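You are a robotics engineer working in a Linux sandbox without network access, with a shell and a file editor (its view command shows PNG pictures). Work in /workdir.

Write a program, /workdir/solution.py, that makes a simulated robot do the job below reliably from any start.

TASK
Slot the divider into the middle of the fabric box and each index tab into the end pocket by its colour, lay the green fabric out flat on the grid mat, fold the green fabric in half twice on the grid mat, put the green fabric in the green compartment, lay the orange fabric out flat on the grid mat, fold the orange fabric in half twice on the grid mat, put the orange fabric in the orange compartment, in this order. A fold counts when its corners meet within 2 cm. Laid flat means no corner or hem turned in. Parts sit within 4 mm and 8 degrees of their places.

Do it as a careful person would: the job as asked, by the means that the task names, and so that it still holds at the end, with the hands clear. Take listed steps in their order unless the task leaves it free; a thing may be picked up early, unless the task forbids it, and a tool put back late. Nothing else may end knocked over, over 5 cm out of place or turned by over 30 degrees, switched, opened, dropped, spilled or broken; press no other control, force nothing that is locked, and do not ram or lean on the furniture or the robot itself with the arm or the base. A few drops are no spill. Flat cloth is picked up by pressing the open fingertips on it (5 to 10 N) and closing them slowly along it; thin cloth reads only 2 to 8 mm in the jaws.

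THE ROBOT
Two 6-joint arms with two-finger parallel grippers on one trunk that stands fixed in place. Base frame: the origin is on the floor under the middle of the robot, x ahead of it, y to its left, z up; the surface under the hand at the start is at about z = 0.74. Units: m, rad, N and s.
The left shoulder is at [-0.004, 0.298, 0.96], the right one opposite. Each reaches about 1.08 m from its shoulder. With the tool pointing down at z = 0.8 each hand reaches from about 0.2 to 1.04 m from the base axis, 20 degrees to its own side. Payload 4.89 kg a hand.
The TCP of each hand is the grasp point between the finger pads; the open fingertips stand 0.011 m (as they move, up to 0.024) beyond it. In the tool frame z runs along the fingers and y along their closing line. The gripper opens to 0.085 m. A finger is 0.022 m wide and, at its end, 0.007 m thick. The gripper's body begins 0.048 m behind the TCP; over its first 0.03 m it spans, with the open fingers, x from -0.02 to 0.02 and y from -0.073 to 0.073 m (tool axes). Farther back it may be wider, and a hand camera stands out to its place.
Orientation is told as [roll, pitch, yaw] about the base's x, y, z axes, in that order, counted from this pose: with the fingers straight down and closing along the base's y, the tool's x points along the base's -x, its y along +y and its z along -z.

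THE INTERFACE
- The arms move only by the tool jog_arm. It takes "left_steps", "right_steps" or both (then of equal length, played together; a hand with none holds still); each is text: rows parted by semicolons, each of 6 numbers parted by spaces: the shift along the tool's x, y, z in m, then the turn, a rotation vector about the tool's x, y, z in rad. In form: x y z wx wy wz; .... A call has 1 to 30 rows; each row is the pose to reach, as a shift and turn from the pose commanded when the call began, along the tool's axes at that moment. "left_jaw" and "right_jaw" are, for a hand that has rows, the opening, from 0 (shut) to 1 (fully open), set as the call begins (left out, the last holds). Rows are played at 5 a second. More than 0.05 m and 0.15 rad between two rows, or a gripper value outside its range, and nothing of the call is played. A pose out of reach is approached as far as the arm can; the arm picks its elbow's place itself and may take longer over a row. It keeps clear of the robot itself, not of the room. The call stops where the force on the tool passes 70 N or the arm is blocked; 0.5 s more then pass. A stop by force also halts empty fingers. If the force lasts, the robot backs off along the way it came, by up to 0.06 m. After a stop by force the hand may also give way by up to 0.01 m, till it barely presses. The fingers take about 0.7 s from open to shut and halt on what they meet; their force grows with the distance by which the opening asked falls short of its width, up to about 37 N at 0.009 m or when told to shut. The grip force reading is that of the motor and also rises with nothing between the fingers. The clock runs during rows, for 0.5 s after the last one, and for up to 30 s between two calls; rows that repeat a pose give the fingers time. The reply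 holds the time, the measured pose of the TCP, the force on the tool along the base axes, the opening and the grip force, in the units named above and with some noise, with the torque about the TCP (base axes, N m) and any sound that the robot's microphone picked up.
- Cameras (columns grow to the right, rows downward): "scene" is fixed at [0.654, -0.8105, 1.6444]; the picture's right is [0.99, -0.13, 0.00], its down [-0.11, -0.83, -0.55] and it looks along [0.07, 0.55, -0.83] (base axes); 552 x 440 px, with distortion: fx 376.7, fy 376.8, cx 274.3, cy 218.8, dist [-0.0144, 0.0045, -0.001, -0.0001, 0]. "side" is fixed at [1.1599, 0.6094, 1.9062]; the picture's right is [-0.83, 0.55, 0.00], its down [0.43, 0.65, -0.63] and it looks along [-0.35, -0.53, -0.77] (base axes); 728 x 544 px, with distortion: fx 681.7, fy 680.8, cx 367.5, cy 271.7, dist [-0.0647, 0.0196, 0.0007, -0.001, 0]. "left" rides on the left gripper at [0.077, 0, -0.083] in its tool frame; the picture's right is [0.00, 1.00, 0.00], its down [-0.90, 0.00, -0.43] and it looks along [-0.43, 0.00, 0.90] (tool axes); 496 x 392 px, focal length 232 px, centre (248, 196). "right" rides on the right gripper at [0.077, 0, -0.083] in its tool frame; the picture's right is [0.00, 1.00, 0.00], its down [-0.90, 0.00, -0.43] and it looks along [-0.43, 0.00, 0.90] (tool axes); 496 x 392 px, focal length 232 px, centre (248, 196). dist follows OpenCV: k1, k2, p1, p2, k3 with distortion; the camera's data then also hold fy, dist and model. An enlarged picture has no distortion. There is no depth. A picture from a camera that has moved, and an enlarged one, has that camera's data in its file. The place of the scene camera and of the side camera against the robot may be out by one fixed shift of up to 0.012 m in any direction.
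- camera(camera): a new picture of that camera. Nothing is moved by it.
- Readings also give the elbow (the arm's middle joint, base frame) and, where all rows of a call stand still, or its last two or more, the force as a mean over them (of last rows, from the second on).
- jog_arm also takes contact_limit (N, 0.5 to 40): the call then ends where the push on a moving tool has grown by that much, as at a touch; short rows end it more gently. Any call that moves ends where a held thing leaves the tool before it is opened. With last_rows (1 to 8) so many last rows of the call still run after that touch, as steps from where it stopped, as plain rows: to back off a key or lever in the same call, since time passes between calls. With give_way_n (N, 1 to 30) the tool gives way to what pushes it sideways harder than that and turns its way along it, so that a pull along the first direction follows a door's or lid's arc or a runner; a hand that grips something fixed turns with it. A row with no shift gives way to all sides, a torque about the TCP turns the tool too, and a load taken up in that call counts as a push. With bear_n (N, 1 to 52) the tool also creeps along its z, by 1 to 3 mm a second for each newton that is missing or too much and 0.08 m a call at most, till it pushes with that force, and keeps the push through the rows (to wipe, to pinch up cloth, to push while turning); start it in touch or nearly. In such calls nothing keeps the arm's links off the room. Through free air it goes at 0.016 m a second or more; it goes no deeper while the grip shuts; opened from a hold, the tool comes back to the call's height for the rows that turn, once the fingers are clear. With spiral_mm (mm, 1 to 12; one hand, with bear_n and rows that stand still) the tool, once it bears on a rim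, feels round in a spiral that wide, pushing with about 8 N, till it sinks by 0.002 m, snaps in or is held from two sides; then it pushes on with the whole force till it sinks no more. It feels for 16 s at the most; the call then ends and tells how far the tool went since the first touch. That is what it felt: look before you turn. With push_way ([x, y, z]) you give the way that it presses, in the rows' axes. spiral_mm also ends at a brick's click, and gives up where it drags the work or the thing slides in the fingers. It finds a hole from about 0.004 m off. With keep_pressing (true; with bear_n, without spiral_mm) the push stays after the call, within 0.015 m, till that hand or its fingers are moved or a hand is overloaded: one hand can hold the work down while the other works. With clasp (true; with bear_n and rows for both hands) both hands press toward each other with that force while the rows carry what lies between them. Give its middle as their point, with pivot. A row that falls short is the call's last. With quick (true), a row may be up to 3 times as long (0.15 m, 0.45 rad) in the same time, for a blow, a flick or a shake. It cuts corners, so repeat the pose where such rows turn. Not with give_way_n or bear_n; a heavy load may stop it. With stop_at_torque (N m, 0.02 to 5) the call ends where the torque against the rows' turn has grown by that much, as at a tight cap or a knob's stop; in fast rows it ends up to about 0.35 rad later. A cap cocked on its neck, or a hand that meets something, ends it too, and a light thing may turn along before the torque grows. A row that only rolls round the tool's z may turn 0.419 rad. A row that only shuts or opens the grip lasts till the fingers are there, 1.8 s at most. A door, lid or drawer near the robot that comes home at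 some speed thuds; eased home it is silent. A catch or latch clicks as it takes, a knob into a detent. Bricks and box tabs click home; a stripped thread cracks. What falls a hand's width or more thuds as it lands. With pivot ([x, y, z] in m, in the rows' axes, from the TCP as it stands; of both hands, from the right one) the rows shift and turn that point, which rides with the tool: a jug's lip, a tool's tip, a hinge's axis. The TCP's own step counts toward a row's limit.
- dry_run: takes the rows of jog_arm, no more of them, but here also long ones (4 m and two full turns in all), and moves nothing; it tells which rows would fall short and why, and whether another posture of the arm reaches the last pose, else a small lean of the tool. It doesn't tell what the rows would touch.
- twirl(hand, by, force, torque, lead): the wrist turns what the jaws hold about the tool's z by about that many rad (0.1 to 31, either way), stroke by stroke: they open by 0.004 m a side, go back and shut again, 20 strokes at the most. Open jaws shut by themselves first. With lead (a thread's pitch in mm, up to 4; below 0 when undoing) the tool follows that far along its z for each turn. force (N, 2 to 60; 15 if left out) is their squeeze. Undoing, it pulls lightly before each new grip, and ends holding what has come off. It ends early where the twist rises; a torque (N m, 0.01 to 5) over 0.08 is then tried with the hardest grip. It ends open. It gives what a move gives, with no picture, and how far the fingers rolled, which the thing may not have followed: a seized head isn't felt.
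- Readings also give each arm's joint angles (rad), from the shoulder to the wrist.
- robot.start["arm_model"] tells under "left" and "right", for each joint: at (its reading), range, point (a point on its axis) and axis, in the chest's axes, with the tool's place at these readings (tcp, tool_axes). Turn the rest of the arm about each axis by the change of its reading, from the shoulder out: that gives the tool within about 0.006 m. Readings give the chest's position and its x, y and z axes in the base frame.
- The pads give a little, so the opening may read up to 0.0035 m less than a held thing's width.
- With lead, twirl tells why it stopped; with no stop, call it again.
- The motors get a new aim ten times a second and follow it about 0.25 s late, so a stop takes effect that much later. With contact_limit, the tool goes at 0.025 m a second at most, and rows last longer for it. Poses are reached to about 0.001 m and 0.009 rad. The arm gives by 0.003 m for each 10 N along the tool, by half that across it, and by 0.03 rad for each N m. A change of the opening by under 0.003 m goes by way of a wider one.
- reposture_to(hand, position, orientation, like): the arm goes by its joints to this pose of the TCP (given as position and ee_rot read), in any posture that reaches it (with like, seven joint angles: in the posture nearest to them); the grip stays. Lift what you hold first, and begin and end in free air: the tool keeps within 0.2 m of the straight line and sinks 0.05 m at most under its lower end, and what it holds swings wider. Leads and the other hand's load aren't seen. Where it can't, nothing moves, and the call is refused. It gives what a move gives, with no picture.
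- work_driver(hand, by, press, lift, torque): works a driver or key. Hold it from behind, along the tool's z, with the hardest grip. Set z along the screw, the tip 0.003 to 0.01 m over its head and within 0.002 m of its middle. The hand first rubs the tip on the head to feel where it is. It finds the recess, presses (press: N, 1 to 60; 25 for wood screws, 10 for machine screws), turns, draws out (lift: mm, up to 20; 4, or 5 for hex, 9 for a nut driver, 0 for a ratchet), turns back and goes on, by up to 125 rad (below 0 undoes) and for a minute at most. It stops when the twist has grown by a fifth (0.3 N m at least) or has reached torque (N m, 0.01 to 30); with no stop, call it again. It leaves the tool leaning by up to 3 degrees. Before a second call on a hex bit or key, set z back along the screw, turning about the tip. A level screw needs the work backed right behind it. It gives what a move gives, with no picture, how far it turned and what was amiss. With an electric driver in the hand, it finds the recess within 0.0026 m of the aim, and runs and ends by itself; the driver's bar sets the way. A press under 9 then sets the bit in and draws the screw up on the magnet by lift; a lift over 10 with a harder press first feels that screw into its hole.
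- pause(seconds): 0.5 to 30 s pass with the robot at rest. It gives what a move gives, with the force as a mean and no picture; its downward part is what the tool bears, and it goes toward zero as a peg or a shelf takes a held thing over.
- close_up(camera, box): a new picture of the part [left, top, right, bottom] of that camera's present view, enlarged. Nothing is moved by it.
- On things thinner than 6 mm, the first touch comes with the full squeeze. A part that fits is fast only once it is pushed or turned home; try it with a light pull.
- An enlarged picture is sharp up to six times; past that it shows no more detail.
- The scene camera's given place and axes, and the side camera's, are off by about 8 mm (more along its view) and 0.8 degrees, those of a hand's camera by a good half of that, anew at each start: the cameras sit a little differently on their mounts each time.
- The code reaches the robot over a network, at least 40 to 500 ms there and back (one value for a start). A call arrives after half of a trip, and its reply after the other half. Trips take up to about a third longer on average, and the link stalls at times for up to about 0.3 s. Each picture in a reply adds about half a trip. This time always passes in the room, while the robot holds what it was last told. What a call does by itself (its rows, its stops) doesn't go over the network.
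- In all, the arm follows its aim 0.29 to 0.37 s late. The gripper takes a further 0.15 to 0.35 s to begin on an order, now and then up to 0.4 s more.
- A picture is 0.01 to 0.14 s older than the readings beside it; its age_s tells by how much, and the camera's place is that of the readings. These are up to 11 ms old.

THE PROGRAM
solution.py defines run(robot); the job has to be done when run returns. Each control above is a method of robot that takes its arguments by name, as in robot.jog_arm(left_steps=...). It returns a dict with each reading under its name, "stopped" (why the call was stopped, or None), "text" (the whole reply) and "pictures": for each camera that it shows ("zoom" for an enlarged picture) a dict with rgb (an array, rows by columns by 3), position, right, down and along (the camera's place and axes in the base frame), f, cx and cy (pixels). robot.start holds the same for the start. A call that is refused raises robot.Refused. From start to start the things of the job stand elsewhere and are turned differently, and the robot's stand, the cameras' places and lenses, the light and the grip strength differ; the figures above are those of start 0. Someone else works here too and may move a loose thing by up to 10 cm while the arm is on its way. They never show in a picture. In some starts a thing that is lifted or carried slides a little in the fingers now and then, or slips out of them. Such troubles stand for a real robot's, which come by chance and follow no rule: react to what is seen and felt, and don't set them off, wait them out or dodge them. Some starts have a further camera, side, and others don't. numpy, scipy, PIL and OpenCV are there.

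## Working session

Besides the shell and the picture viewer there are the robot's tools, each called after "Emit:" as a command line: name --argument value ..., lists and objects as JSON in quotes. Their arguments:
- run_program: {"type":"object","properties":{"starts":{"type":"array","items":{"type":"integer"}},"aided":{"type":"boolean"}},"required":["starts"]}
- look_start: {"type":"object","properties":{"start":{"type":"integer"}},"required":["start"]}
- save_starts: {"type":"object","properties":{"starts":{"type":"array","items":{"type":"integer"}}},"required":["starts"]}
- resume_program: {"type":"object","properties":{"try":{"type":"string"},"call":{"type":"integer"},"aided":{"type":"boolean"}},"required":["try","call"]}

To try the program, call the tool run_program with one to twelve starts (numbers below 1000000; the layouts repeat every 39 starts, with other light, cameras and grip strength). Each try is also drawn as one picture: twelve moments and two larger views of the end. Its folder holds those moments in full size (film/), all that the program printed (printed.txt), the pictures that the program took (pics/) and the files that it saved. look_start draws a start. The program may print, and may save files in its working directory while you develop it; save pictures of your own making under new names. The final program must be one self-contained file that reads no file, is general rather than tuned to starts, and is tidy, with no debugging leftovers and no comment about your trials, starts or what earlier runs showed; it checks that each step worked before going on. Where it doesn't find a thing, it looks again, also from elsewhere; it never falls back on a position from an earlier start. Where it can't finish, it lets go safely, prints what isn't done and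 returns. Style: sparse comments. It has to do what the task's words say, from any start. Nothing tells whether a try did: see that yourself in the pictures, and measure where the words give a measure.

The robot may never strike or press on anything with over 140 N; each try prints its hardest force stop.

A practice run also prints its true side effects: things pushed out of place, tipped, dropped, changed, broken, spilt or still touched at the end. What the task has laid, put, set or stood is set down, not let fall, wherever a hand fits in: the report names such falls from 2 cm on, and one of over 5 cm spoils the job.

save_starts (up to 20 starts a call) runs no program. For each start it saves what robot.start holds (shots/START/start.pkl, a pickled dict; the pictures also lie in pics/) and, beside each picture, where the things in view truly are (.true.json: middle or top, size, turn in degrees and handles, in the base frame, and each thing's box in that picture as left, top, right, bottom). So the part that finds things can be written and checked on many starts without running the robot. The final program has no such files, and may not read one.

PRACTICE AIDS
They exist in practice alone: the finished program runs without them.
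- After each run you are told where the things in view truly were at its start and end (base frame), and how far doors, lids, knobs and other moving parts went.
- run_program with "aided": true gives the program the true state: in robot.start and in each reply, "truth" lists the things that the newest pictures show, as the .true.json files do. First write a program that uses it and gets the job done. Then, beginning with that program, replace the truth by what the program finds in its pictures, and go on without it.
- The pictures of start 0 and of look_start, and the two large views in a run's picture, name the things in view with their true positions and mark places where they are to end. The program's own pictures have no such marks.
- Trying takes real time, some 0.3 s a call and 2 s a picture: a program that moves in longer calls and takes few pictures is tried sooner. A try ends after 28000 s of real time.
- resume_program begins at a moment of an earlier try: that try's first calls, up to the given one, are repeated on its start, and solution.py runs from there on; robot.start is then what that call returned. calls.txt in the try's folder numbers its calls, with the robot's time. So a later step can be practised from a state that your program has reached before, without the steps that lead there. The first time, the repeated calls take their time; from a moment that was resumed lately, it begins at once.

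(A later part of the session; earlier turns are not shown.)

```bash
cd /workdir && wc -l src/*.py && cat src/00_core.py && cat body.py && cat mk.sh
```

```text
   288 src/00_core.py
   306 src/10_vision.py
   191 src/20_solids.py
   284 src/30_cloth.py
   125 src/35_cell.py
   359 src/38_fitter.py
   503 src/40_fabric.py
    67 src/dev.py
    59 src/dev2.py
  2182 total
"""Fits the divider and index tabs into the fabric box, then spreads, folds and stows both fabrics."""
import collections
import copy
import itertools

import cv2
import numpy as np
from scipy import ndimage
from scipy.optimize import least_squares
from scipy.spatial.transform import Rotation

HANDS = ('left', 'right')
UP = np.array([0.0, 0.0, 1.0])
TOOL_DOWN = np.diag([-1.0, 1.0, -1.0])
FULL_OPEN = 0.085
FINGERTIP = 0.0245


class Trouble(Exception):
    """A step that did not work."""


# ---------------------------------------------------------------- geometry

def unit(v):
    v = np.asarray(v, float)
    return v / max(np.linalg.norm(v), 1e-12)


def norm(v):
    return float(np.linalg.norm(v))


def turn(v):
    return cv2.Rodrigues(np.array(v, float))[0]


def rotvec(R):
    return Rotation.from_matrix(R).as_rotvec()


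def heading(angle):
    return np.array([np.cos(angle), np.sin(angle), 0.0])


def bearing(v):
    return float(np.arctan2(v[1], v[0]))


def wrap(angle, period=2 * np.pi):
    return (angle + period / 2) % period - period / 2


def at_height(p, z):
    return np.array([p[0], p[1], z])


def level(v):
    return unit(at_height(v, 0.0))


def tool_frame(fingers, closing):
    z = unit(fingers)
    y = unit(np.asarray(closing, float) - z * np.dot(closing, z))
    return np.column_stack([np.cross(y, z), y, z])


def leaning(closing, lean=0.0):
    """Fingers down and closing along a level line, leant about it away from the camera's side."""
    return tool_frame(-UP, closing) @ turn([0.0, -lean, 0.0])


def flipped(R):
    return R @ np.diag([-1.0, -1.0, 1.0])


def raised(pose, by):
    return pose[0] + by * UP, pose[1]


def other(hand):
    return HANDS[hand == 'left']


def eased(n):
    s = np.arange(1, n + 1) / n
    return s * s * (3 - 2 * s)


class Arm:
    """Kinematics of one arm, from the model in the start's readings."""
    JOINTS = [0, 1, 3, 4, 5, 6]
    LINKS = [0.075, 0.075, 0.065, 0.058, 0.05]
    HAND = np.array([[0, 0, 0.008, 0.016], [0, -0.028, -0.028, 0.018], [0, 0.028, -0.028, 0.018], [0, -0.048, -0.06, 0.023],
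                     [0, 0.048, -0.06, 0.023], [0, 0, -0.085, 0.043], [0.077, 0, -0.088, 0.028], [-0.042, 0, -0.075, 0.024]])

    def __init__(self, model, chest, axes):
        axes = np.array(axes, float)
        self.at = np.array(model['at'])[self.JOINTS]
        self.limits = np.array(model['range'])[self.JOINTS]
        self.points = np.array(model['point'])[self.JOINTS] @ axes + chest
        self.axes = np.array([unit(a) for a in np.array(model['axis'])[self.JOINTS] @ axes])
        self.tcp = np.array(model['tcp']) @ axes + chest
        self.R = (np.array(model['tool_axes']) @ axes).T
        self.base = self.points[0]
        self.hand_length = np.dot(self.tcp - self.points[4], self.R[:, 2])
        self.wrist = self.tcp - self.hand_length * self.R[:, 2]
        self.normal = self.axes[1]
        self.in_plane = UP + 1j * np.cross(self.normal, UP)
        self.senses = np.sign(np.r_[self.axes[0] @ UP, self.axes[1:4] @ self.normal, 1, 1])
        self.wrist_side = np.sign(np.cross(self.R[:, 2], self.normal) @ self.axes[4])
        self.sixth_by_fifth = np.cross(self.axes[4], self.axes[5])

    def forward(self, q):
        R, t, points, axes = np.eye(3), np.zeros(3), [], []
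        for point, axis, change in zip(self.points, self.axes, q - self.at):
            points.append(R @ point + t)
            axes.append(R @ axis)
            Q = cv2.Rodrigues(axes[-1] * change)[0]
            R, t = Q @ R, Q @ (t - points[-1]) + points[-1]
        return R @ self.tcp + t, R @ self.R, np.array(points), np.array(axes)

    def solve(self, p, R, spare=0.1, any_roll=False):
        """Joint angles for a pose in the arm's first posture, or None if a joint would be near its end."""
        wrist = p - self.hand_length * R[:, 2] - self.base
        offset = (self.wrist - self.base) @ self.normal / np.hypot(*wrist[:2])
        swing = bearing(wrist) + np.arccos(np.clip(offset, -1, 1)) - bearing(self.normal)
        back = turn(-swing * UP)
        pitch = np.angle(-1j * self.wrist_side * (back @ R[:, 2] @ self.in_plane) / (self.axes[4] @ self.in_plane))
        shoulder, upper, fore = np.diff(self.points[:4], axis=0) @ self.in_plane
        target = back @ wrist @ self.in_plane - shoulder + (self.points[3] - self.wrist) @ self.in_plane * np.exp(1j * pitch)
        cosine = (abs(target) ** 2 - abs(upper) ** 2 - abs(fore) ** 2) / abs(2 * upper * fore)
        if abs(cosine) > 1:
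            return None
        elbow = np.copysign(np.arccos(cosine), np.angle(fore / upper)) - np.angle(fore / upper)
        lift = np.angle(target / (upper + fore * np.exp(1j * elbow)))
        rest = turn(-pitch * self.normal) @ back @ R @ self.R.T
        fifth, sixth = rest @ self.axes[5], self.axes[4] @ rest
        changes = [swing, lift, elbow, pitch - lift - elbow, np.arctan2(fifth @ self.sixth_by_fifth, fifth @ self.axes[5]),
                   np.arctan2(sixth @ self.sixth_by_fifth, sixth @ self.axes[4])]
        middle = self.limits.mean(1)
        q = middle + wrap(self.at + self.senses * changes - middle)
        room = self.limits[:, 1] - middle - np.abs(q - middle)
        return q if room[:5 if any_roll else 6].min() > spare and room[2] > 2 * spare else None

    def outward(self, p):
        return level(p - self.base)

    def balls(self, p, R):
        """The forearm, wrist and hand at a pose as rows of centre and radius; None if out of reach."""
        q = self.solve(p, R)
        if q is None:
            return None
        joints = np.column_stack([np.vstack([self.forward(q)[2][2:5], p - np.outer([self.hand_length, 0.13], R[:, 2])]), self.LINKS])
        links = [np.linspace(a, b, 2 + int(norm(b - a) / 0.04)) for a, b in zip(joints, joints[1:])]
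        return np.vstack(links + [np.column_stack([p + self.HAND[:, :3] @ R.T, self.HAND[:, 3]])])


# ---------------------------------------------------------------- motion

class Body:
    """The robot's readings and moves, in the base frame."""

    def __init__(self, robot):
        self.robot = robot
        self.now = start = robot.start
        self.jaws = {hand: FULL_OPEN for hand in HANDS}
        self.arms = {h: Arm(start['arm_model'][h], start['chest position'], start['chest axes']) for h in HANDS}

    def pose(self, hand):
        R = Rotation.from_euler('xyz', self.now[hand + '_ee_rot']).as_matrix() @ TOOL_DOWN
        return np.array(self.now[hand + '_position']), R

    def joints(self, hand):
        return np.array(self.now[hand + '_joint angles'])[Arm.JOINTS]

    def width(self, hand):
        return self.now[hand + '_gripper_width']

    def force(self, hand):
        return np.array(self.now[hand + '_wrist_force'])

    def wait(self, seconds):
        self.now = self.robot.pause(seconds=seconds)

    def play(self, paths, jaws=None, **options):
        """Plays a list of poses for each hand; returns why it was stopped, if it was."""
        first, length = 0, max(len(path) for path in paths.values())
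        paths = {hand: path + path[-1:] * (length - len(path)) for hand, path in paths.items()}
        while first < length:
            for hand, path in paths.items():
                p0, R0 = self.pose(hand)
                rows = [np.r_[R0.T @ (p - p0), rotvec(R0.T @ R)] for p, R in path[first:first + 30]]
                options[hand + '_steps'] = ';'.join(' '.join('%.5f' % v for v in row) for row in rows)
                if jaws and hand in jaws:
                    self.jaws[hand] = jaws[hand]
                    options[hand + '_jaw'] = float(np.clip(jaws[hand] / FULL_OPEN, 0, 1))
            self.now = self.robot.jog_arm(**options)
            stopped = self.now['stopped']
            if stopped and 'left the tool' in stopped and all(self.jaws[hand] for hand in paths):
                first += max(1, int(np.argmin([sum(norm(path[i][0] - self.pose(hand)[0]) for hand, path in paths.items())
                                               for i in range(first, min(first + 30, length))])))
            elif stopped:
                return stopped
            else:
                first += 30
        return None

    def leg(self, hand, start, goal):
        """A straight line between poses, as a function of 0..1; a large turn goes the wrist's way."""
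        (p0, R0), (p, R), arm = start, goal, self.arms[hand]
        w = rotvec(R0.T @ R)
        first, last = (arm.solve(p0, R0, spare=-0.1), arm.solve(p, R)) if norm(w) > 0.5 else (None, None)
        if first is None or last is None:
            return lambda s: (p0 + s * (p - p0), R0 @ turn(s * w))
        return lambda s: (p0 + s * (p - p0), arm.forward(first + s * (last - first))[1])

    def sweep(self, routes, speed=0.22, jaws=None, ease=False, **options):
        """Takes each hand through its list of poses, in step with the other."""
        legs, lengths = [], []
        here = {hand: self.pose(hand) for hand in routes}
        for i in range(max(len(route) for route in routes.values())):
            goals = {hand: route[min(i, len(route) - 1)] for hand, route in routes.items()}
            legs.append({hand: self.leg(hand, here[hand], goals[hand]) for hand in routes})
            here, rows = goals, 0.01
            for leg in legs[-1].values():
                poses = [leg(s) for s in np.linspace(0, 1, 7)]
                for (p, R), (q, Q) in zip(poses, poses[1:]):
                    rows = max(rows, 6 * norm(q - p) / (0.2 * speed), 6 * norm(rotvec(R.T @ Q)) / 0.135)
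            lengths.append(rows if ease else np.ceil(rows))
        ends = np.r_[0, np.cumsum(lengths)]
        times = ends[-1] * eased(int(np.ceil(1.5 * ends[-1]))) if ease else np.arange(1, ends[-1] + 1)
        index = np.clip(np.searchsorted(ends, times) - 1, 0, len(legs) - 1)
        paths = {hand: [legs[i][hand]((t - ends[i]) / lengths[i]) for i, t in zip(index, times)] for hand in routes}
        return self.play(paths, jaws, **options)

    def move(self, hand, p, R=None, speed=0.22, jaw=None, **options):
        goal = np.asarray(p, float), self.pose(hand)[1] if R is None else R
        return self.sweep({hand: [goal]}, speed, None if jaw is None else {hand: jaw}, **options)

    def travel(self, goals, jaws=None):
        """Takes the hands through free air, by the way that best keeps the arms apart."""
        here = {hand: self.pose(hand) for hand in HANDS}
        there = {**here, **goals}
        apart = lambda poses: {h: (p + 0.04 * UP - 0.09 * self.arms[h].outward(p), R) if h in goals else (p, R)
                               for h, (p, R) in poses.items()}
        enough, best = min(0.04, self.room(here) - 0.003, self.room(there) - 0.003), (-np.inf, None)
        for way in ([there], [apart(here), there], [apart(there), there], [apart(here), apart(there), there]):
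            legs = [{hand: self.leg(hand, a[hand], b[hand]) for hand in HANDS} for a, b in zip([here] + way, way)]
            room = min(self.room({hand: leg[hand](s) for hand in HANDS}) for leg in legs for s in (0.2, 0.4, 0.6, 0.8))
            best = max(best, (room, way), key=lambda option: option[0])
            if room >= enough:
                break
        stopped = self.sweep({hand: [poses[hand] for poses in best[1]] for hand in goals}, jaws=jaws)
        if stopped or not all(self.is_at(hand, *goal) for hand, goal in goals.items()):
            raise Trouble(stopped or 'an arm fell short')

    def is_at(self, hand, p, R):
        q, Q = self.pose(hand)
        return norm(q - p) < 0.012 and norm(rotvec(R.T @ Q)) < 0.06

    def stay(self, hands, rows=3, jaw=None, **options):
        jaws = None if jaw is None else {h: jaw for h in hands}
        return self.play({h: [self.pose(h)] * rows for h in hands}, jaws, **options)

    def settle(self, hand, p, R):
        """Makes up for what a longer move has missed."""
        for _ in range(3):
            q, Q = self.pose(hand)
            if norm(q - p) < 0.0004 and norm(rotvec(R.T @ Q)) < 0.003:
                return
            self.move(hand, p, R, 0.06)

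    def in_reach(self, hand, p, R):
        """The pose leant outward no more than the reach asks."""
        arm = self.arms[hand]
        for lean in np.arange(0.0, 0.8, 0.05):
            Q = turn(lean * np.cross(arm.outward(p), UP)) @ R
            if arm.solve(p + 0.008 * arm.outward(p), Q) is not None:
                return p, Q
        raise Trouble('a place is out of reach')

    def room(self, poses):
        """The gap between the arms with both hands at these poses; negative if one is out of reach."""
        left, right = (self.arms[hand].balls(*poses[hand]) for hand in HANDS)
        if left is None or right is None:
            return -1.0
        return float((np.linalg.norm(left[:, None, :3] - right[:, :3], axis=2) - left[:, 3:] - right[:, 3]).min())
def chain(robot):
    CAP[0]=950
    cell=Cell(robot); cell.find_mat(); f=Fitter(cell)
    for name in ('brown','green','orange'):
        try: f.slot(name)
        except Trouble as t: note('FAILED',name,t)
    note('RIGID DONE')
    for colour in ('green','orange'): Fabric(cell,colour).put_away()
    note('ALL DONE')
    for colour in ('green','orange')*3:
        if cell.body.now['time']>CAP[0]-120: break
        fab=Fabric(cell,colour); fab.tried(fab.fetch_back,fab.look_in().middle); cell.find_heap=lambda c:cell.mat.p
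        fab.put_away()
def run(robot):
    try: chain(robot)
    except TimeUp: note('TIME UP')
    except Exception: note(traceback.format_exc())
    savelog()
cat src/[0-9]*.py src/dev.py body.py > solution.py
python3 -m py_compile solution.py
```

```bash
cd /workdir && cat src/40_fabric.py
```

```text
# ---------------------------------------------------------------- handling the fabrics

PLEAT = 0.034
HOLDING = 0.00055
DRAW = 0.045
BACK = 0.012
OPENINGS = (0.036, 0.05, 0.059, 0.066, 0.072, 0.077)
ROCK = 0.03
COMPARTMENTS = {'green': (-0.086, 0.0, 0.006), 'orange': (0.086, 0.0, 0.006)}
FOLDED = {1: (SIDE, SIDE / 2), 2: (SIDE / 2, SIDE / 2)}


class Grip:
    """One hand's pinch: the fingers close along 'inward', which points to the bulk of the cloth."""

    def __init__(self, arm, point, inward, side, tilt=0.0):
        self.arm, self.point, self.inward, self.side, self.tilt = arm, point, inward, side, tilt
        self.table, self.roll = point[2], 0.0

    def start(self):
        self.roll = 0.0
        return self.pose(self.point, self.inward)

    def pose(self, point, inward, draw=0.0, spare=1.0):
        """The fingertips at a point, leant out no more than the reach asks; None if that does not help."""
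        out, down = self.arm.outward(point), point[2] < self.table + 0.04
        axis = inward * np.sign(np.cross(out, inward)[2]) if down else np.cross(UP, out)
        for lean in (0.0, 0.08, 0.16, 0.25, 0.35) + (() if down else (0.5, 0.65, 0.8)):
            R = turn(-axis * lean) @ leaning(self.side * inward) @ turn([0.0, self.tilt, 0.0])
            p = point - R @ [-0.009 * np.clip(R[2, 0] / 0.2, -1, 1), 0, FINGERTIP]
            beyond = (0.06 * UP + 0.012 * out if down else 0.025 * out) - draw * inward * (inward @ out < 0)
            q = self.arm.solve(p + spare * beyond, R, any_roll=True)
            if q is not None:
                self.roll += wrap(q[5] - self.roll)
                return p, turn(self.arm.forward(q)[3][5] * (np.clip(self.roll, -2.85, 2.85) - self.roll)) @ R
        return None


class Course:
    """The way on which two hands lift a sheet and lay it down, so that it trails behind them; 'end' is their last place."""

    def __init__(self, grips, end, lead, hang, square, brink=None):
        left, right = (grips[hand].point for hand in HANDS)
        self.span, self.end, self.lead, self.hang, self.brink = norm(left - right), end, lead, hang, brink
        self.start = Frame.flat((left + right) / 2, bearing(left - right) - np.pi / 2)
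        self.inwards = {hand: grips[hand].inward @ self.start.R for hand in HANDS}
        if square:
            self.inwards = {hand: unit(np.round(way * 0.6) + 0.1 * way) for hand, way in self.inwards.items()}

    def station(self, frame):
        left = min(self.span / 2, SIDE / 2 - MARGIN)
        return {hand: (frame.place([0, v, 0]), frame.R @ self.inwards[hand]) for hand, v in zip(HANDS, (left, left - self.span))}

    def before_end(self, *steps):
        return [self.station(self.end.nudged([-self.lead * s, 0, z, 0, 0, 0])) for s, z in steps]

    def rising(self, height):
        shift, swing = self.end.place([-self.lead * 0.6 * self.hang, 0, 0]) - self.start.p, rotvec(self.start.R.T @ self.end.R)
        return [self.station(Frame(self.start.p + s * shift + z * height * UP, self.start.R @ turn(s * swing)))
                for s, z in ((0.1, 0.45), (0.4, 0.8), (0.7, 0.95), (1.0, 1.0))]

    def sinking(self):
        hang = self.hang
        if self.brink:
            return self.before_end((self.brink + 0.04, hang + 0.03), (self.brink + 0.04, 0.08), (self.brink - 0.06, 0.055), (0.03, 0.042))
        return self.before_end((1.15 * hang + 0.035, hang + 0.03), (1.15 * hang + 0.01, hang - 0.01), (0.5 * hang, 0.55 * hang), (0.03, 0.042))

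    def landing(self, draw):
        return [{hand: place + (draw,) for hand, place in self.before_end((-BACK, 0.026))[0].items()}]

    def checkpoints(self, draw=0.0):
        return self.rising(self.hang + 0.06)[:2] + self.sinking()[::3] + self.landing(draw)


class Fabric:
    """Spreads one fabric on the mat, folds it and puts it away."""

    def __init__(self, cell, colour):
        self.cell, self.body, self.eyes, self.mat, self.colour = cell, cell.body, cell.eyes, cell.mat, colour
        self.held, self.left_at = {}, [self.mat.p]
        self.areas, self.remedies = [], []

    def on_mat(self, u, v, angle=0.0):
        return self.mat.nudged([u, v, 0, 0, 0, angle])

    def tip(self, hand):
        p, R = self.body.pose(hand)
        return p + FINGERTIP * R[:, 2]

    def look_down(self, near, points, slant=0.0):
        pose = self.eyes.aimed('right', near, 0.1 * self.body.arms['right'].outward(near) + slant - UP, 0.42, self.mat.R[:, 1])
        self.body.travel({'right': pose, 'left': self.cell.park('left')}, {hand: FULL_OPEN for hand in HANDS})
        return self.eyes.look('right', points, 0.03)

    def survey(self, near):
        """The fabric from above, with its relief; looks again, and elsewhere, till all of it is in the picture."""
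        for attempt in range(4):
            near = at_height(near, self.mat.p[2])
            view = self.look_down(near, near + rectangle(0.15, 0.17, 0.05)[0] @ self.mat.R.T)
            try:
                cloth = Cloth(view, self.colour, near + 0.002 * UP, free=self.cell.free)
            except Trouble:
                near = self.cell.find_heap(self.colour)
                continue
            if cloth.seen.all() or attempt >= 2:
                cloth.add_relief([view] + [self.look_down(near, cloth.edge, 0.28 * way) for way in self.mat.R.T[1::-1]], self.mat)
                return cloth
            near = cloth.middle
        raise Trouble('the %s fabric is not in view' % self.colour)

    def rate(self, grips, stations):
        """How well these grips can be taken and carried through the stations; None if they cannot."""
        score, trial = 0.0, {hand: copy.copy(grip) for hand, grip in grips.items()}
        for station in [None] + stations:
            poses = {hand: grip.pose(*station[hand]) if station else grip.start() for hand, grip in trial.items()}
            if None in poses.values() or not all(self.cell.clear(*pose) for pose in poses.values()):
                return None
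            room = self.body.room(poses) if len(poses) == 2 else 1.0
            if room < 0.012:
                return None
            score += min(room, 0.06) - 0.3 * sum(1 + R[2, 2] for _, R in poses.values())
            score -= sum(0.003 * abs(grip.roll) + 0.2 * max(abs(grip.roll) - 2.7, 0) for grip in trial.values())
        return score

    def choose(self, wanted, plan, tilts=(0.0,), floor=0.0):
        """The best grips for a dict of hand: (point, inward), judged there and at the stations that plan(grips) gives."""
        middle = np.mean([point for point, _ in wanted.values()], axis=0)
        for tilt in tilts:
            options = []
            for sides in itertools.product((1, -1), repeat=len(wanted)):
                grips = {}
                for side, (hand, (point, inward)) in zip(sides, wanted.items()):
                    away = -np.sign((point - middle) @ leaning(side * inward)[:, 0])
                    grips[hand] = Grip(self.body.arms[hand], at_height(point, self.mat.p[2] + floor), inward, side, tilt * away)
                score = self.rate(grips, plan(grips))
                if score is not None:
                    options.append((score, grips))
            if options:
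                return max(options, key=lambda option: option[0])[1]
        return None

    def press(self, grips, opening):
        """Presses the open fingertips on the cloth."""
        if grips is None:
            raise Trouble('the %s fabric is out of reach' % self.colour)
        poses = {hand: grip.start() for hand, grip in grips.items()}
        self.body.travel({**{hand: self.cell.park(hand) for hand in HANDS}, **{hand: raised(pose, 0.06) for hand, pose in poses.items()}},
                         dict.fromkeys(grips, opening))
        self.held = dict(grips)
        self.body.sweep({hand: [raised(pose, 0.004)] for hand, pose in poses.items()}, 0.12)
        self.body.stay(grips, 4, bear_n=7)

    def pinch(self, grips):
        """Closes the pressed fingers along the cloth and lifts a little; puts it back if a hand is empty."""
        body = self.body
        self.press(grips, PLEAT)
        body.stay(grips, 5, 0.0, bear_n=7)
        note('closed', *['%.1f' % (1000 * body.width(h)) for h in grips])
        poses = {hand: body.pose(hand) for hand in grips}
        if self.holds():
            body.sweep({hand: [raised(pose, 0.025)] for hand, pose in poses.items()}, 0.1)
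        if not self.holds():
            body.sweep({hand: [raised(pose, 0.003)] for hand, pose in poses.items()}, 0.1)
            self.part(0.05)
            raise Trouble('the pinch missed the %s fabric' % self.colour)

    def holds(self):
        return all(self.body.width(hand) > HOLDING for hand in self.held)

    def check_hold(self):
        if not self.holds():
            raise Trouble('the %s fabric is not in the fingers' % self.colour)

    def carry(self, stations, speed=0.2, **options):
        """Takes the held points through stations, each a dict of hand: (point, inward)."""
        routes = {hand: [grip.pose(*s[hand]) or grip.pose(*s[hand], spare=0.0) for s in stations] for hand, grip in self.held.items()}
        if any(pose is None for route in routes.values() for pose in route):
            raise Trouble('the way with the %s fabric is out of reach' % self.colour)
        stopped = self.body.sweep(routes, speed, **options)
        for hand, grip in self.held.items():
            grip.point, grip.inward = stations[-1][hand][:2]
        self.check_hold()
        if stopped:
            raise Trouble(stopped)

    def part(self, widest, draw=0.6, spread=0.0):
        """Opens the pressed fingers step by step while the hands draw outward, so that the inner fingers push nothing back."""
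        body = self.body
        body.stay(self.held, 3, bear_n=10)
        middle = np.mean([self.tip(hand) for hand in self.held], axis=0)
        for opening in OPENINGS:
            step = opening - max(body.jaws[hand] for hand in self.held)
            if step < 0.004 or opening > widest:
                continue
            paths, jaws = {}, {}
            for hand, grip in self.held.items():
                p, R = body.pose(hand)
                shift = -draw * step * grip.side * level(R[:, 1]) + spread * level(self.tip(hand) - middle)
                clear = self.cell.clear(p + shift, R, opening)
                shift *= clear and body.arms[hand].solve(p + shift, R, 0.05) is not None
                paths[hand] = [(p + s * shift, R) for s in (0.1, 0.45, 0.8, 1.0)]
                jaws[hand] = opening if clear else max(body.jaws[hand], 0.02)
            body.play(paths, jaws, bear_n=10)
        self.withdraw()

    def land(self, way):
        """Sets the held edge down so that it points ahead, and stretches the pleats out."""
        body = self.body
        body.sweep({hand: [(body.pose(hand)[0] - way * BACK - 0.023 * UP, body.pose(hand)[1])] for hand in self.held}, 0.1)
        self.part(0.073, 0.75, 0.0015)

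    def smooth(self, flaw):
        """Pins the cloth inside a flaw with one finger and sweeps the flaw out with the other."""
        body, opening = self.body, flaw.astride
        point = flaw.foot + flaw.outward * (opening / 2 if opening else -0.007)
        for hand in ('right', 'left'):
            grips = self.choose({hand: (point, -flaw.outward)}, lambda _: [{hand: (at_height(point, self.mat.p[2]) + 0.04 * flaw.outward, -flaw.outward)}])
            if grips:
                p, R = grips[hand].start()
                tip, rock = p + FINGERTIP * R[:, 2], turn(np.cross(flaw.outward, UP) * (0.0 if opening else ROCK))
                pose = tip + rock @ (p - tip), rock @ R
                body.travel({**{h: self.cell.park(h) for h in HANDS}, hand: raised(pose, 0.05)}, {hand: opening})
                self.held = grips
                body.sweep({hand: [raised(pose, 0.004)]}, 0.12)
                self.part(opening + 0.04 if opening else FULL_OPEN)
                return [(point, point + flaw.outward * opening / 2, point + 0.077 * flaw.outward, bool(opening))]
        return []

    def slide(self, point, stops):
        """Slides the fabric under the pressed fingertips; each stop is a place for the point, and a turn."""
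        swings = [0.0] + [swing for _, swing in stops]
        closing = turn(-(min(swings) + max(swings)) / 2 * UP) @ self.mat.R[:, 1]
        way = lambda _: [{'right': (place, turn(swing * UP) @ closing)} for place, swing in stops]
        self.press(self.choose({'right': (point, closing)}, way), 0.06)
        (p, R), rows, last = self.body.pose('right'), [], np.zeros(3)
        for place, swing in stops:
            goal = np.r_[(place - point)[:2], swing]
            count = 3 + int(max(norm((goal - last)[:2]) / 0.008, abs(goal[2] - last[2]) / 0.09))
            rows += [last + s * (goal - last) for s in np.r_[eased(count), 1]]
            last = goal
        self.body.play({'right': [(p + at_height(row, 0.0), turn(row[2] * UP) @ R) for row in rows]}, bear_n=7)
        self.withdraw()

    def centre(self, cloth):
        """Brings the fabric to the middle of the mat, square with it."""
        corners = cloth.quad()[0]
        askew = wrap(bearing(corners[1] - corners[0]) - bearing(self.mat.R[:, 0]), np.pi / 2)
        note('shift', self.mat.local(corners.mean(0))[:2].round(3), '%.2f' % askew)
        self.slide(corners.mean(0), [(self.mat.place([-0.005, 0, 0]), -askew)])

    def scrape(self, cloth):
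        """Slides the worst flaw out over the table's edge, where what is tucked in drops free, and draws it back."""
        flaw, middle = cloth.flaws()[0], cloth.quad()[0].mean(0)
        reach = (flaw.rim - middle) @ flaw.outward
        swing = wrap(bearing(-self.mat.R[:, 0]) - bearing(flaw.outward) + 0.4) - 0.4
        out = self.cell.brink + 2 * max(flaw.gap, cloth.faults().short - 0.005) + 0.035 - reach
        back, square = np.clip(out - 0.12, 0.0, 0.03), np.pi / 4 * (reach > 0.145)
        note('scrape', self.mat.local(flaw.rim)[:2].round(2), '%.0f %.0f %.2f %.3f' % (1000 * flaw.size, 1000 * flaw.gap, swing, out))
        mark([(middle, middle, flaw.rim, True)], 'strokes')
        stops = [(back - 0.02, -0.02, 0.1 * swing), (back - 0.02, -0.02, swing), (-min(out, 0.12), -0.02, swing),
                 (back * np.cos(square) - 0.005, back * np.sin(square), swing + square)]
        self.slide(middle - back * flaw.outward, [(self.mat.place([u, v, 0]), angle) for u, v, angle in stops])

    def overhang(self, cloth):
        return (np.abs(self.mat.local(cloth.edge)[:, :2]) - MAT / 2).max()

    def iron(self, cloth):
        done = []
        for flaw in cloth.flaws():
            if len(done) < 3 and (flaw.size > 0.008 or not done) and all(norm(flaw.foot - stroke[0]) > 0.07 for stroke in done):
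                note('flaw', self.mat.local(flaw.foot)[:2].round(2), '%.0f %.0f' % (1000 * flaw.size, 1000 * flaw.astride))
                done += self.smooth(flaw)
        mark(done, 'strokes')

    def let_go(self, opening=0.03):
        self.body.stay(self.held, 3, opening)
        self.withdraw()

    def withdraw(self):
        poses = {hand: self.body.pose(hand) for hand in self.held}
        self.body.sweep({hand: [(p - 0.06 * R[:, 2], R)] for hand, (p, R) in poses.items()}, 0.15)
        self.left_at, self.held = [self.tip(hand) for hand in self.held], {}

    def set_down(self):
        """Lays whatever is still held on the mat and opens the fingers."""
        body = self.body
        empty = [hand for hand in self.held if not HOLDING < body.width(hand) < 0.02]
        self.left_at = [self.tip(hand) for hand in self.held] or self.left_at
        self.held = {hand: grip for hand, grip in self.held.items() if hand not in empty}
        if empty:
            body.sweep({hand: [raised(body.pose(hand), 0.05)] for hand in empty}, jaws={hand: PLEAT for hand in empty})
        if not self.held:
            return
        if len(self.held) == 1:
            body.travel({hand: self.cell.park(hand) for hand in HANDS if hand not in self.held})
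        middle = np.mean([self.tip(hand) for hand in self.held], axis=0)
        goals = self.mat.place([[-0.08, 0.08, max(middle[2] - self.mat.p[2], 0.05)], [-0.08, -0.04 * (len(self.held) == 1), 0.012]])
        body.sweep({hand: [(body.pose(hand)[0] + goal - middle, body.pose(hand)[1]) for goal in goals] for hand in self.held}, 0.15)
        self.let_go()

    def tauten(self, most):
        """Draws the hands apart till the cloth pulls; gives how far they have parted."""
        p, R = self.body.pose('right')
        away = level(self.tip('right') - self.tip('left'))
        self.body.play({'right': [(p + away * s, R) for s in np.arange(0.004, max(most, 0.01), 0.004)]}, contact_limit=2.0)
        self.check_hold()
        note('taut %.3f %.3f %.1f' % (norm(self.tip('right') - self.tip('left')), norm(self.body.pose('right')[0] - p), (self.body.force('left') - self.body.force('right')) @ away / 2))
        return (self.body.pose('right')[0] - p) @ away

    def lay_out(self, grips, course):
        """Hangs the fabric from both hands, taut, and lays it down."""
        self.pinch(grips)
        course.span -= 0.008
        self.carry(course.rising(0.3), ease=True)
        course.span += self.tauten(0.35 - course.span) - 0.005
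        self.carry(course.sinking()[:1], ease=True)
        self.carry(course.sinking()[1:] + course.landing(DRAW), 0.14)
        self.land(course.lead * course.end.R[:, 0])

    def hang_out(self, spots):
        """Hangs the fabric from the right hand by its best spot, and trails it across the mat."""
        station = lambda u, v, z: {'right': (self.mat.place([u, v, z]), self.mat.R[:, 1])}
        for spot in sorted(spots, key=lambda spot: -spot.merit):
            grips = self.choose({'right': (spot.point, spot.closing)}, lambda _: [station(-0.05, -0.1, 0.0)])
            if grips:
                break
        note('hang', self.mat.local(spot.point)[:2].round(2), '%.2f' % spot.merit, spot.corner)
        mark([(spot.point, spot.closing)])
        self.pinch(grips)
        grip = self.held['right']
        self.carry([{'right': (grip.point + 0.25 * UP, grip.inward)}, station(-0.05, 0.0, 0.38)], ease=True)
        self.carry([station(-0.06, 0.17, 0.34)], ease=True)
        self.carry([station(-0.06, 0.16, 0.28), station(-0.05, -0.06, 0.06), station(-0.05, -0.11, 0.026)], 0.15)
        self.land(-self.mat.R[:, 1])

    def plan_lay(self, cloth, spots):
        """The grips and the course for the most promising pair of spots that the hands can take."""
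        arm, pairs = self.body.arms['left'], []
        squareness = np.interp(cloth.area, [0.03, 0.05], [0.3, 1.0])
        for left in spots:
            if Grip(arm, left.point, left.closing, 1).start() is None:
                continue
            for right in spots:
                span, line = norm(left.point - right.point), unit(left.point - right.point)
                if span < 0.105 or line @ self.mat.R[:, 1] < -0.15:
                    continue
                ahead = np.array([line[1], -line[0], 0.0])
                side = np.sign((left.bulk + right.bulk + 10 * (cloth.middle - left.point)) @ ahead) or 1.0
                beyond = ((left.point - cloth.edge[::10]) @ ahead * side).max()
                aligned = min(spot.bulk @ unit(side * ahead - sign * line * spot.corner) for spot, sign in ((left, 1), (right, -1)))
                shared = beyond < 0.05 and max(cloth.share_hem(left, right), squareness * (aligned > 0.9))
                score = left.merit + right.merit + min(span, 0.22) * (2.0 + 2.0 * shared) - 0.3 * (span > 0.27)
                score += 0.08 * shared * sum(abs(spot.closing @ line) < 0.5 for spot in (left, right))
                score += 0.3 * (side < 0 and cloth.area > 0.046)
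                pairs.append((score - 6 * squareness * max(beyond - 0.04, 0), left, right, shared > 0, -side if beyond < 0.06 else -1.0))
        tried = []
        for score, left, right, shared, lead in sorted(pairs, key=lambda pair: -pair[0]):
            points, line = np.array([left.point, right.point]), unit(left.point - right.point)
            if sum(np.abs(points - other).max() < 0.03 for other in tried) >= 4:
                continue
            if len(tried) > 60:
                break
            tried.append(points)
            span = norm(points[0] - points[1])
            aside = shared * (left.corner - right.corner) * max(SIDE / 2 - MARGIN - span / 2, 0)
            end = (self.on_mat(0.0, 0.0, 0.08) if lead < 0 else self.on_mat(-0.015, 0.015, 0.18)).nudged([lead * (SIDE / 2 - DEPTH - 0.03), aside, 0, 0, 0, 0])
            brink = self.mat.local(end.p)[0] + self.cell.brink + 0.03 if lead > 0 and self.cell.brink else None
            course = lambda grips: Course(grips, end, lead, SIDE - (DEPTH + PLEAT / 2 if shared else DEPTH), shared, brink)
            wanted = {hand: (spot.point, spot.closing * np.sign(spot.closing @ (spot.bulk - 0.3 * sign * line)))
                      for hand, spot, sign in zip(HANDS, (left, right), (1, -1))}
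            grips = self.choose(wanted, lambda grips: course(grips).checkpoints(0.6 * DRAW), (0.0, 0.2, 0.38))
            if grips:
                note('pair', '%.2f/%.2f n%d' % (score, max(p[0] for p in pairs), len(tried)), 'hem' * bool(shared), lead, 't%.1f' % abs(grips['left'].tilt),
                     *['%s%s%.2f' % (self.mat.local(s.point)[:2].round(2), 'C' if s.corner else 'd' if s.closing is s.bulk else 'e', s.merit) for s in (left, right)])
                mark([(s.point, s.closing) for s in (left, right)])
                return grips, course(grips)
        return None

    def is_flat(self, cloth):
        """Mere waves are let pass once some smoothing has been tried."""
        return cloth.is_flat(SMOOTH if len(self.remedies) < 2 else FLAT)

    def remedy(self, cloth):
        """What to try next on a fabric that is nearly flat; None once neither scraping nor ironing helps."""
        roughness = cloth.roughness()
        options = [self.iron, self.scrape][::-1 if cloth.flaws()[0].gap > SMOOTH.ear else 1]
        spent = [step for step, before in self.remedies if roughness > 0.8 * before] + [self.scrape] * (self.cell.brink is None)
        options = [step for step in options if step not in spent and len(self.remedies) < 7]
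        self.remedies += [(step, roughness) for step in options[:1]]
        return options[0] if options else None

    def spread(self, cloth):
        """One step toward a fabric that lies flat on the mat."""
        if self.is_flat(cloth):
            return self.centre(cloth)
        remedy = cloth.is_square() and cloth.flaws() and self.remedy(cloth)
        if remedy:
            return remedy(cloth)
        used = lambda spot: any(norm(spot.point - point) < 0.05 for point in self.left_at)
        spots = [spot._replace(merit=spot.merit - 0.1 * used(spot) + self.cell.chance.uniform(0, 0.05)) for spot in cloth.spots()]
        self.areas, self.remedies = self.areas + [cloth.area] if cloth.area < 0.047 else [], []
        plan = self.plan_lay(cloth, spots) if (np.diff(self.areas) < 0.003).sum() < 3 else None
        if plan:
            return self.lay_out(*plan)
        self.areas = []
        return self.hang_out(spots)

    def halve(self, cloth, end, lead, margin, tilts):
        """Lifts the fabric by its middle line, so that the halves hang together, and lays them down as one."""
        corners = cloth.quad()[0]
        sides = [corners[k + 1] - corners[k] + corners[k - 2] - corners[k - 1] for k in (0, 1)]
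        along, across = (side / 2 for side in sorted(sides, key=lambda side: -abs(side @ end.R[:, 0])))
        inward, across = unit(along) * np.sign(along @ end.R[:, 0]), across * np.sign(across @ end.R[:, 1])
        hang, reach = (norm(along) - PLEAT) / 2, norm(across) / 2 - margin
        lanes = dict(zip(HANDS, (reach, -reach)))
        points = {hand: corners.mean(0) + v * unit(across) for hand, v in lanes.items()}
        stations = [{hand: (end.place([lead * (hang / 2 - PLEAT / 4 - s), 1.012 * v, z]), end.R[:, 0]) for hand, v in lanes.items()}
                    for s, z in ((1.15 * hang + 0.035, hang + 0.03), (1.15 * hang + 0.01, hang - 0.01), (0.5 * hang, 0.55 * hang), (0.03, 0.042), (0.0, 0.006))]
        grips = self.choose({hand: (point, inward) for hand, point in points.items()}, lambda _: stations[::4], tilts)
        mark([(point, inward) for point in points.values()])
        self.pinch(grips)
        self.carry([{hand: (grip.point + (hang + 0.025) * UP, inward) for hand, grip in grips.items()}], 0.12)
        self.carry(stations[:1], ease=True)
        self.carry(stations[1:], 0.1)
        self.let_go()

    def floor(self):
        """The floor of the fabric's compartment, with its second axis pointing away from the mat."""
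        box = self.cell.box
        away = -box.R[:, 1] * np.sign(box.local(self.mat.p)[1])
        return Frame.flat(box.place(COMPARTMENTS[self.colour]), bearing(away) - np.pi / 2)

    def fold(self, cloth, folds):
        """The second fold leaves the packet before its compartment, with the crease toward it."""
        if folds == 0:
            return self.halve(cloth, self.on_mat(-0.02, 0.0, 0.1), -1, 0.014, (0.0, 0.2))
        end = self.on_mat(np.clip(self.mat.local(self.floor().p)[0], -0.05, 0.05), 0.02, np.pi / 2)
        return self.halve(cloth, end, 1, 0.011, (0.3, 0.38, 0.45))

    def stow(self, packet):
        """Takes the packet by its last fold and draws it over the wall onto the floor of its compartment."""
        self.cell.find_box([self.eyes.look('right')])
        floor, corners = self.floor(), packet.quad()[0]
        sides = (corners + np.roll(corners, 1, 0)) / 2
        spine = max(sides, key=lambda point: point @ floor.R[:, 1])
        inward = unit(sides.mean(0) - spine)
        stations = [{'left': (floor.place([0, s, z]), -floor.R[:, 1])}
                    for s, z in ((-0.14, 0.085), (-0.11, 0.1), (-0.06, 0.1), (0.0, 0.055), (0.03, 0.022), (0.044, 0.008))]
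        mark([(spine + 0.012 * inward, inward)])
        self.pinch(self.choose({'left': (spine + 0.012 * inward, inward)}, lambda _: stations[1:2]))
        self.carry(stations[:3], 0.1)
        self.carry(stations[3:], 0.08)
        self.let_go(0.022)

    def look_in(self):
        """What lies in the compartment."""
        floor = self.floor()
        return Contents(self.cell.view_of(floor.p, 0.0, 0.12, 0.36, size=0.14), self.colour, floor)

    def fetch_back(self, point):
        """Lifts the fabric out of its compartment by a point and trails it across the mat."""
        floor, station = self.floor(), lambda u, v, z: {'left': (self.mat.place([u, v, z]), -self.mat.R[:, 1])}
        point = floor.place(np.clip(floor.local(point), -0.04, 0.04))
        self.pinch(self.choose({'left': (point, -floor.R[:, 1])}, lambda _: [station(-0.04, 0.08, 0.0)], floor=0.006))
        self.carry([{'left': (point + 0.25 * UP, -floor.R[:, 1])}, station(-0.04, -0.06, 0.26)], ease=True)
        self.carry([station(-0.04, -0.06, 0.16), station(-0.04, 0.04, 0.05), station(-0.04, 0.08, 0.012)], 0.15)
        self.let_go()

    def tried(self, step, *arguments):
        """Whether a step went through; if not, the fabric is set down."""
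        try:
            step(*arguments)
            return True
        except Trouble as trouble:
            note('TROUBLE', trouble)
            self.set_down()
            return False

    def put_away(self):
        """Spreads, folds and stows the fabric; how it is seen to lie decides each next step."""
        near, folds = self.cell.find_heap(self.colour), 0
        for _ in range(80):
            cloth = self.survey(near)
            report(self, cloth, folds)
            folds = folds if folds and cloth.is_folded(*FOLDED[folds]) else 0
            if folds == 2:
                self.tried(self.stow, cloth)
                for _ in range(3):
                    contents = self.look_in()
                    report(self, contents, 3)
                    if contents.is_neat():
                        return
                    if contents.middle is None or self.tried(self.fetch_back, contents.middle):
                        break
                folds *= contents.middle is None
            elif folds or self.is_flat(cloth) and self.overhang(cloth) < 0.004:
                folds += self.tried(self.fold, cloth, folds)
            else:
                self.tried(self.spread, cloth)
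            near = self.mat.place([-0.015, 0.0, 0.0]) if self.mat.local(self.left_at[0])[1] > -0.2 else cloth.middle
        raise Trouble('the %s fabric does not come to lie as it should' % self.colour)
```

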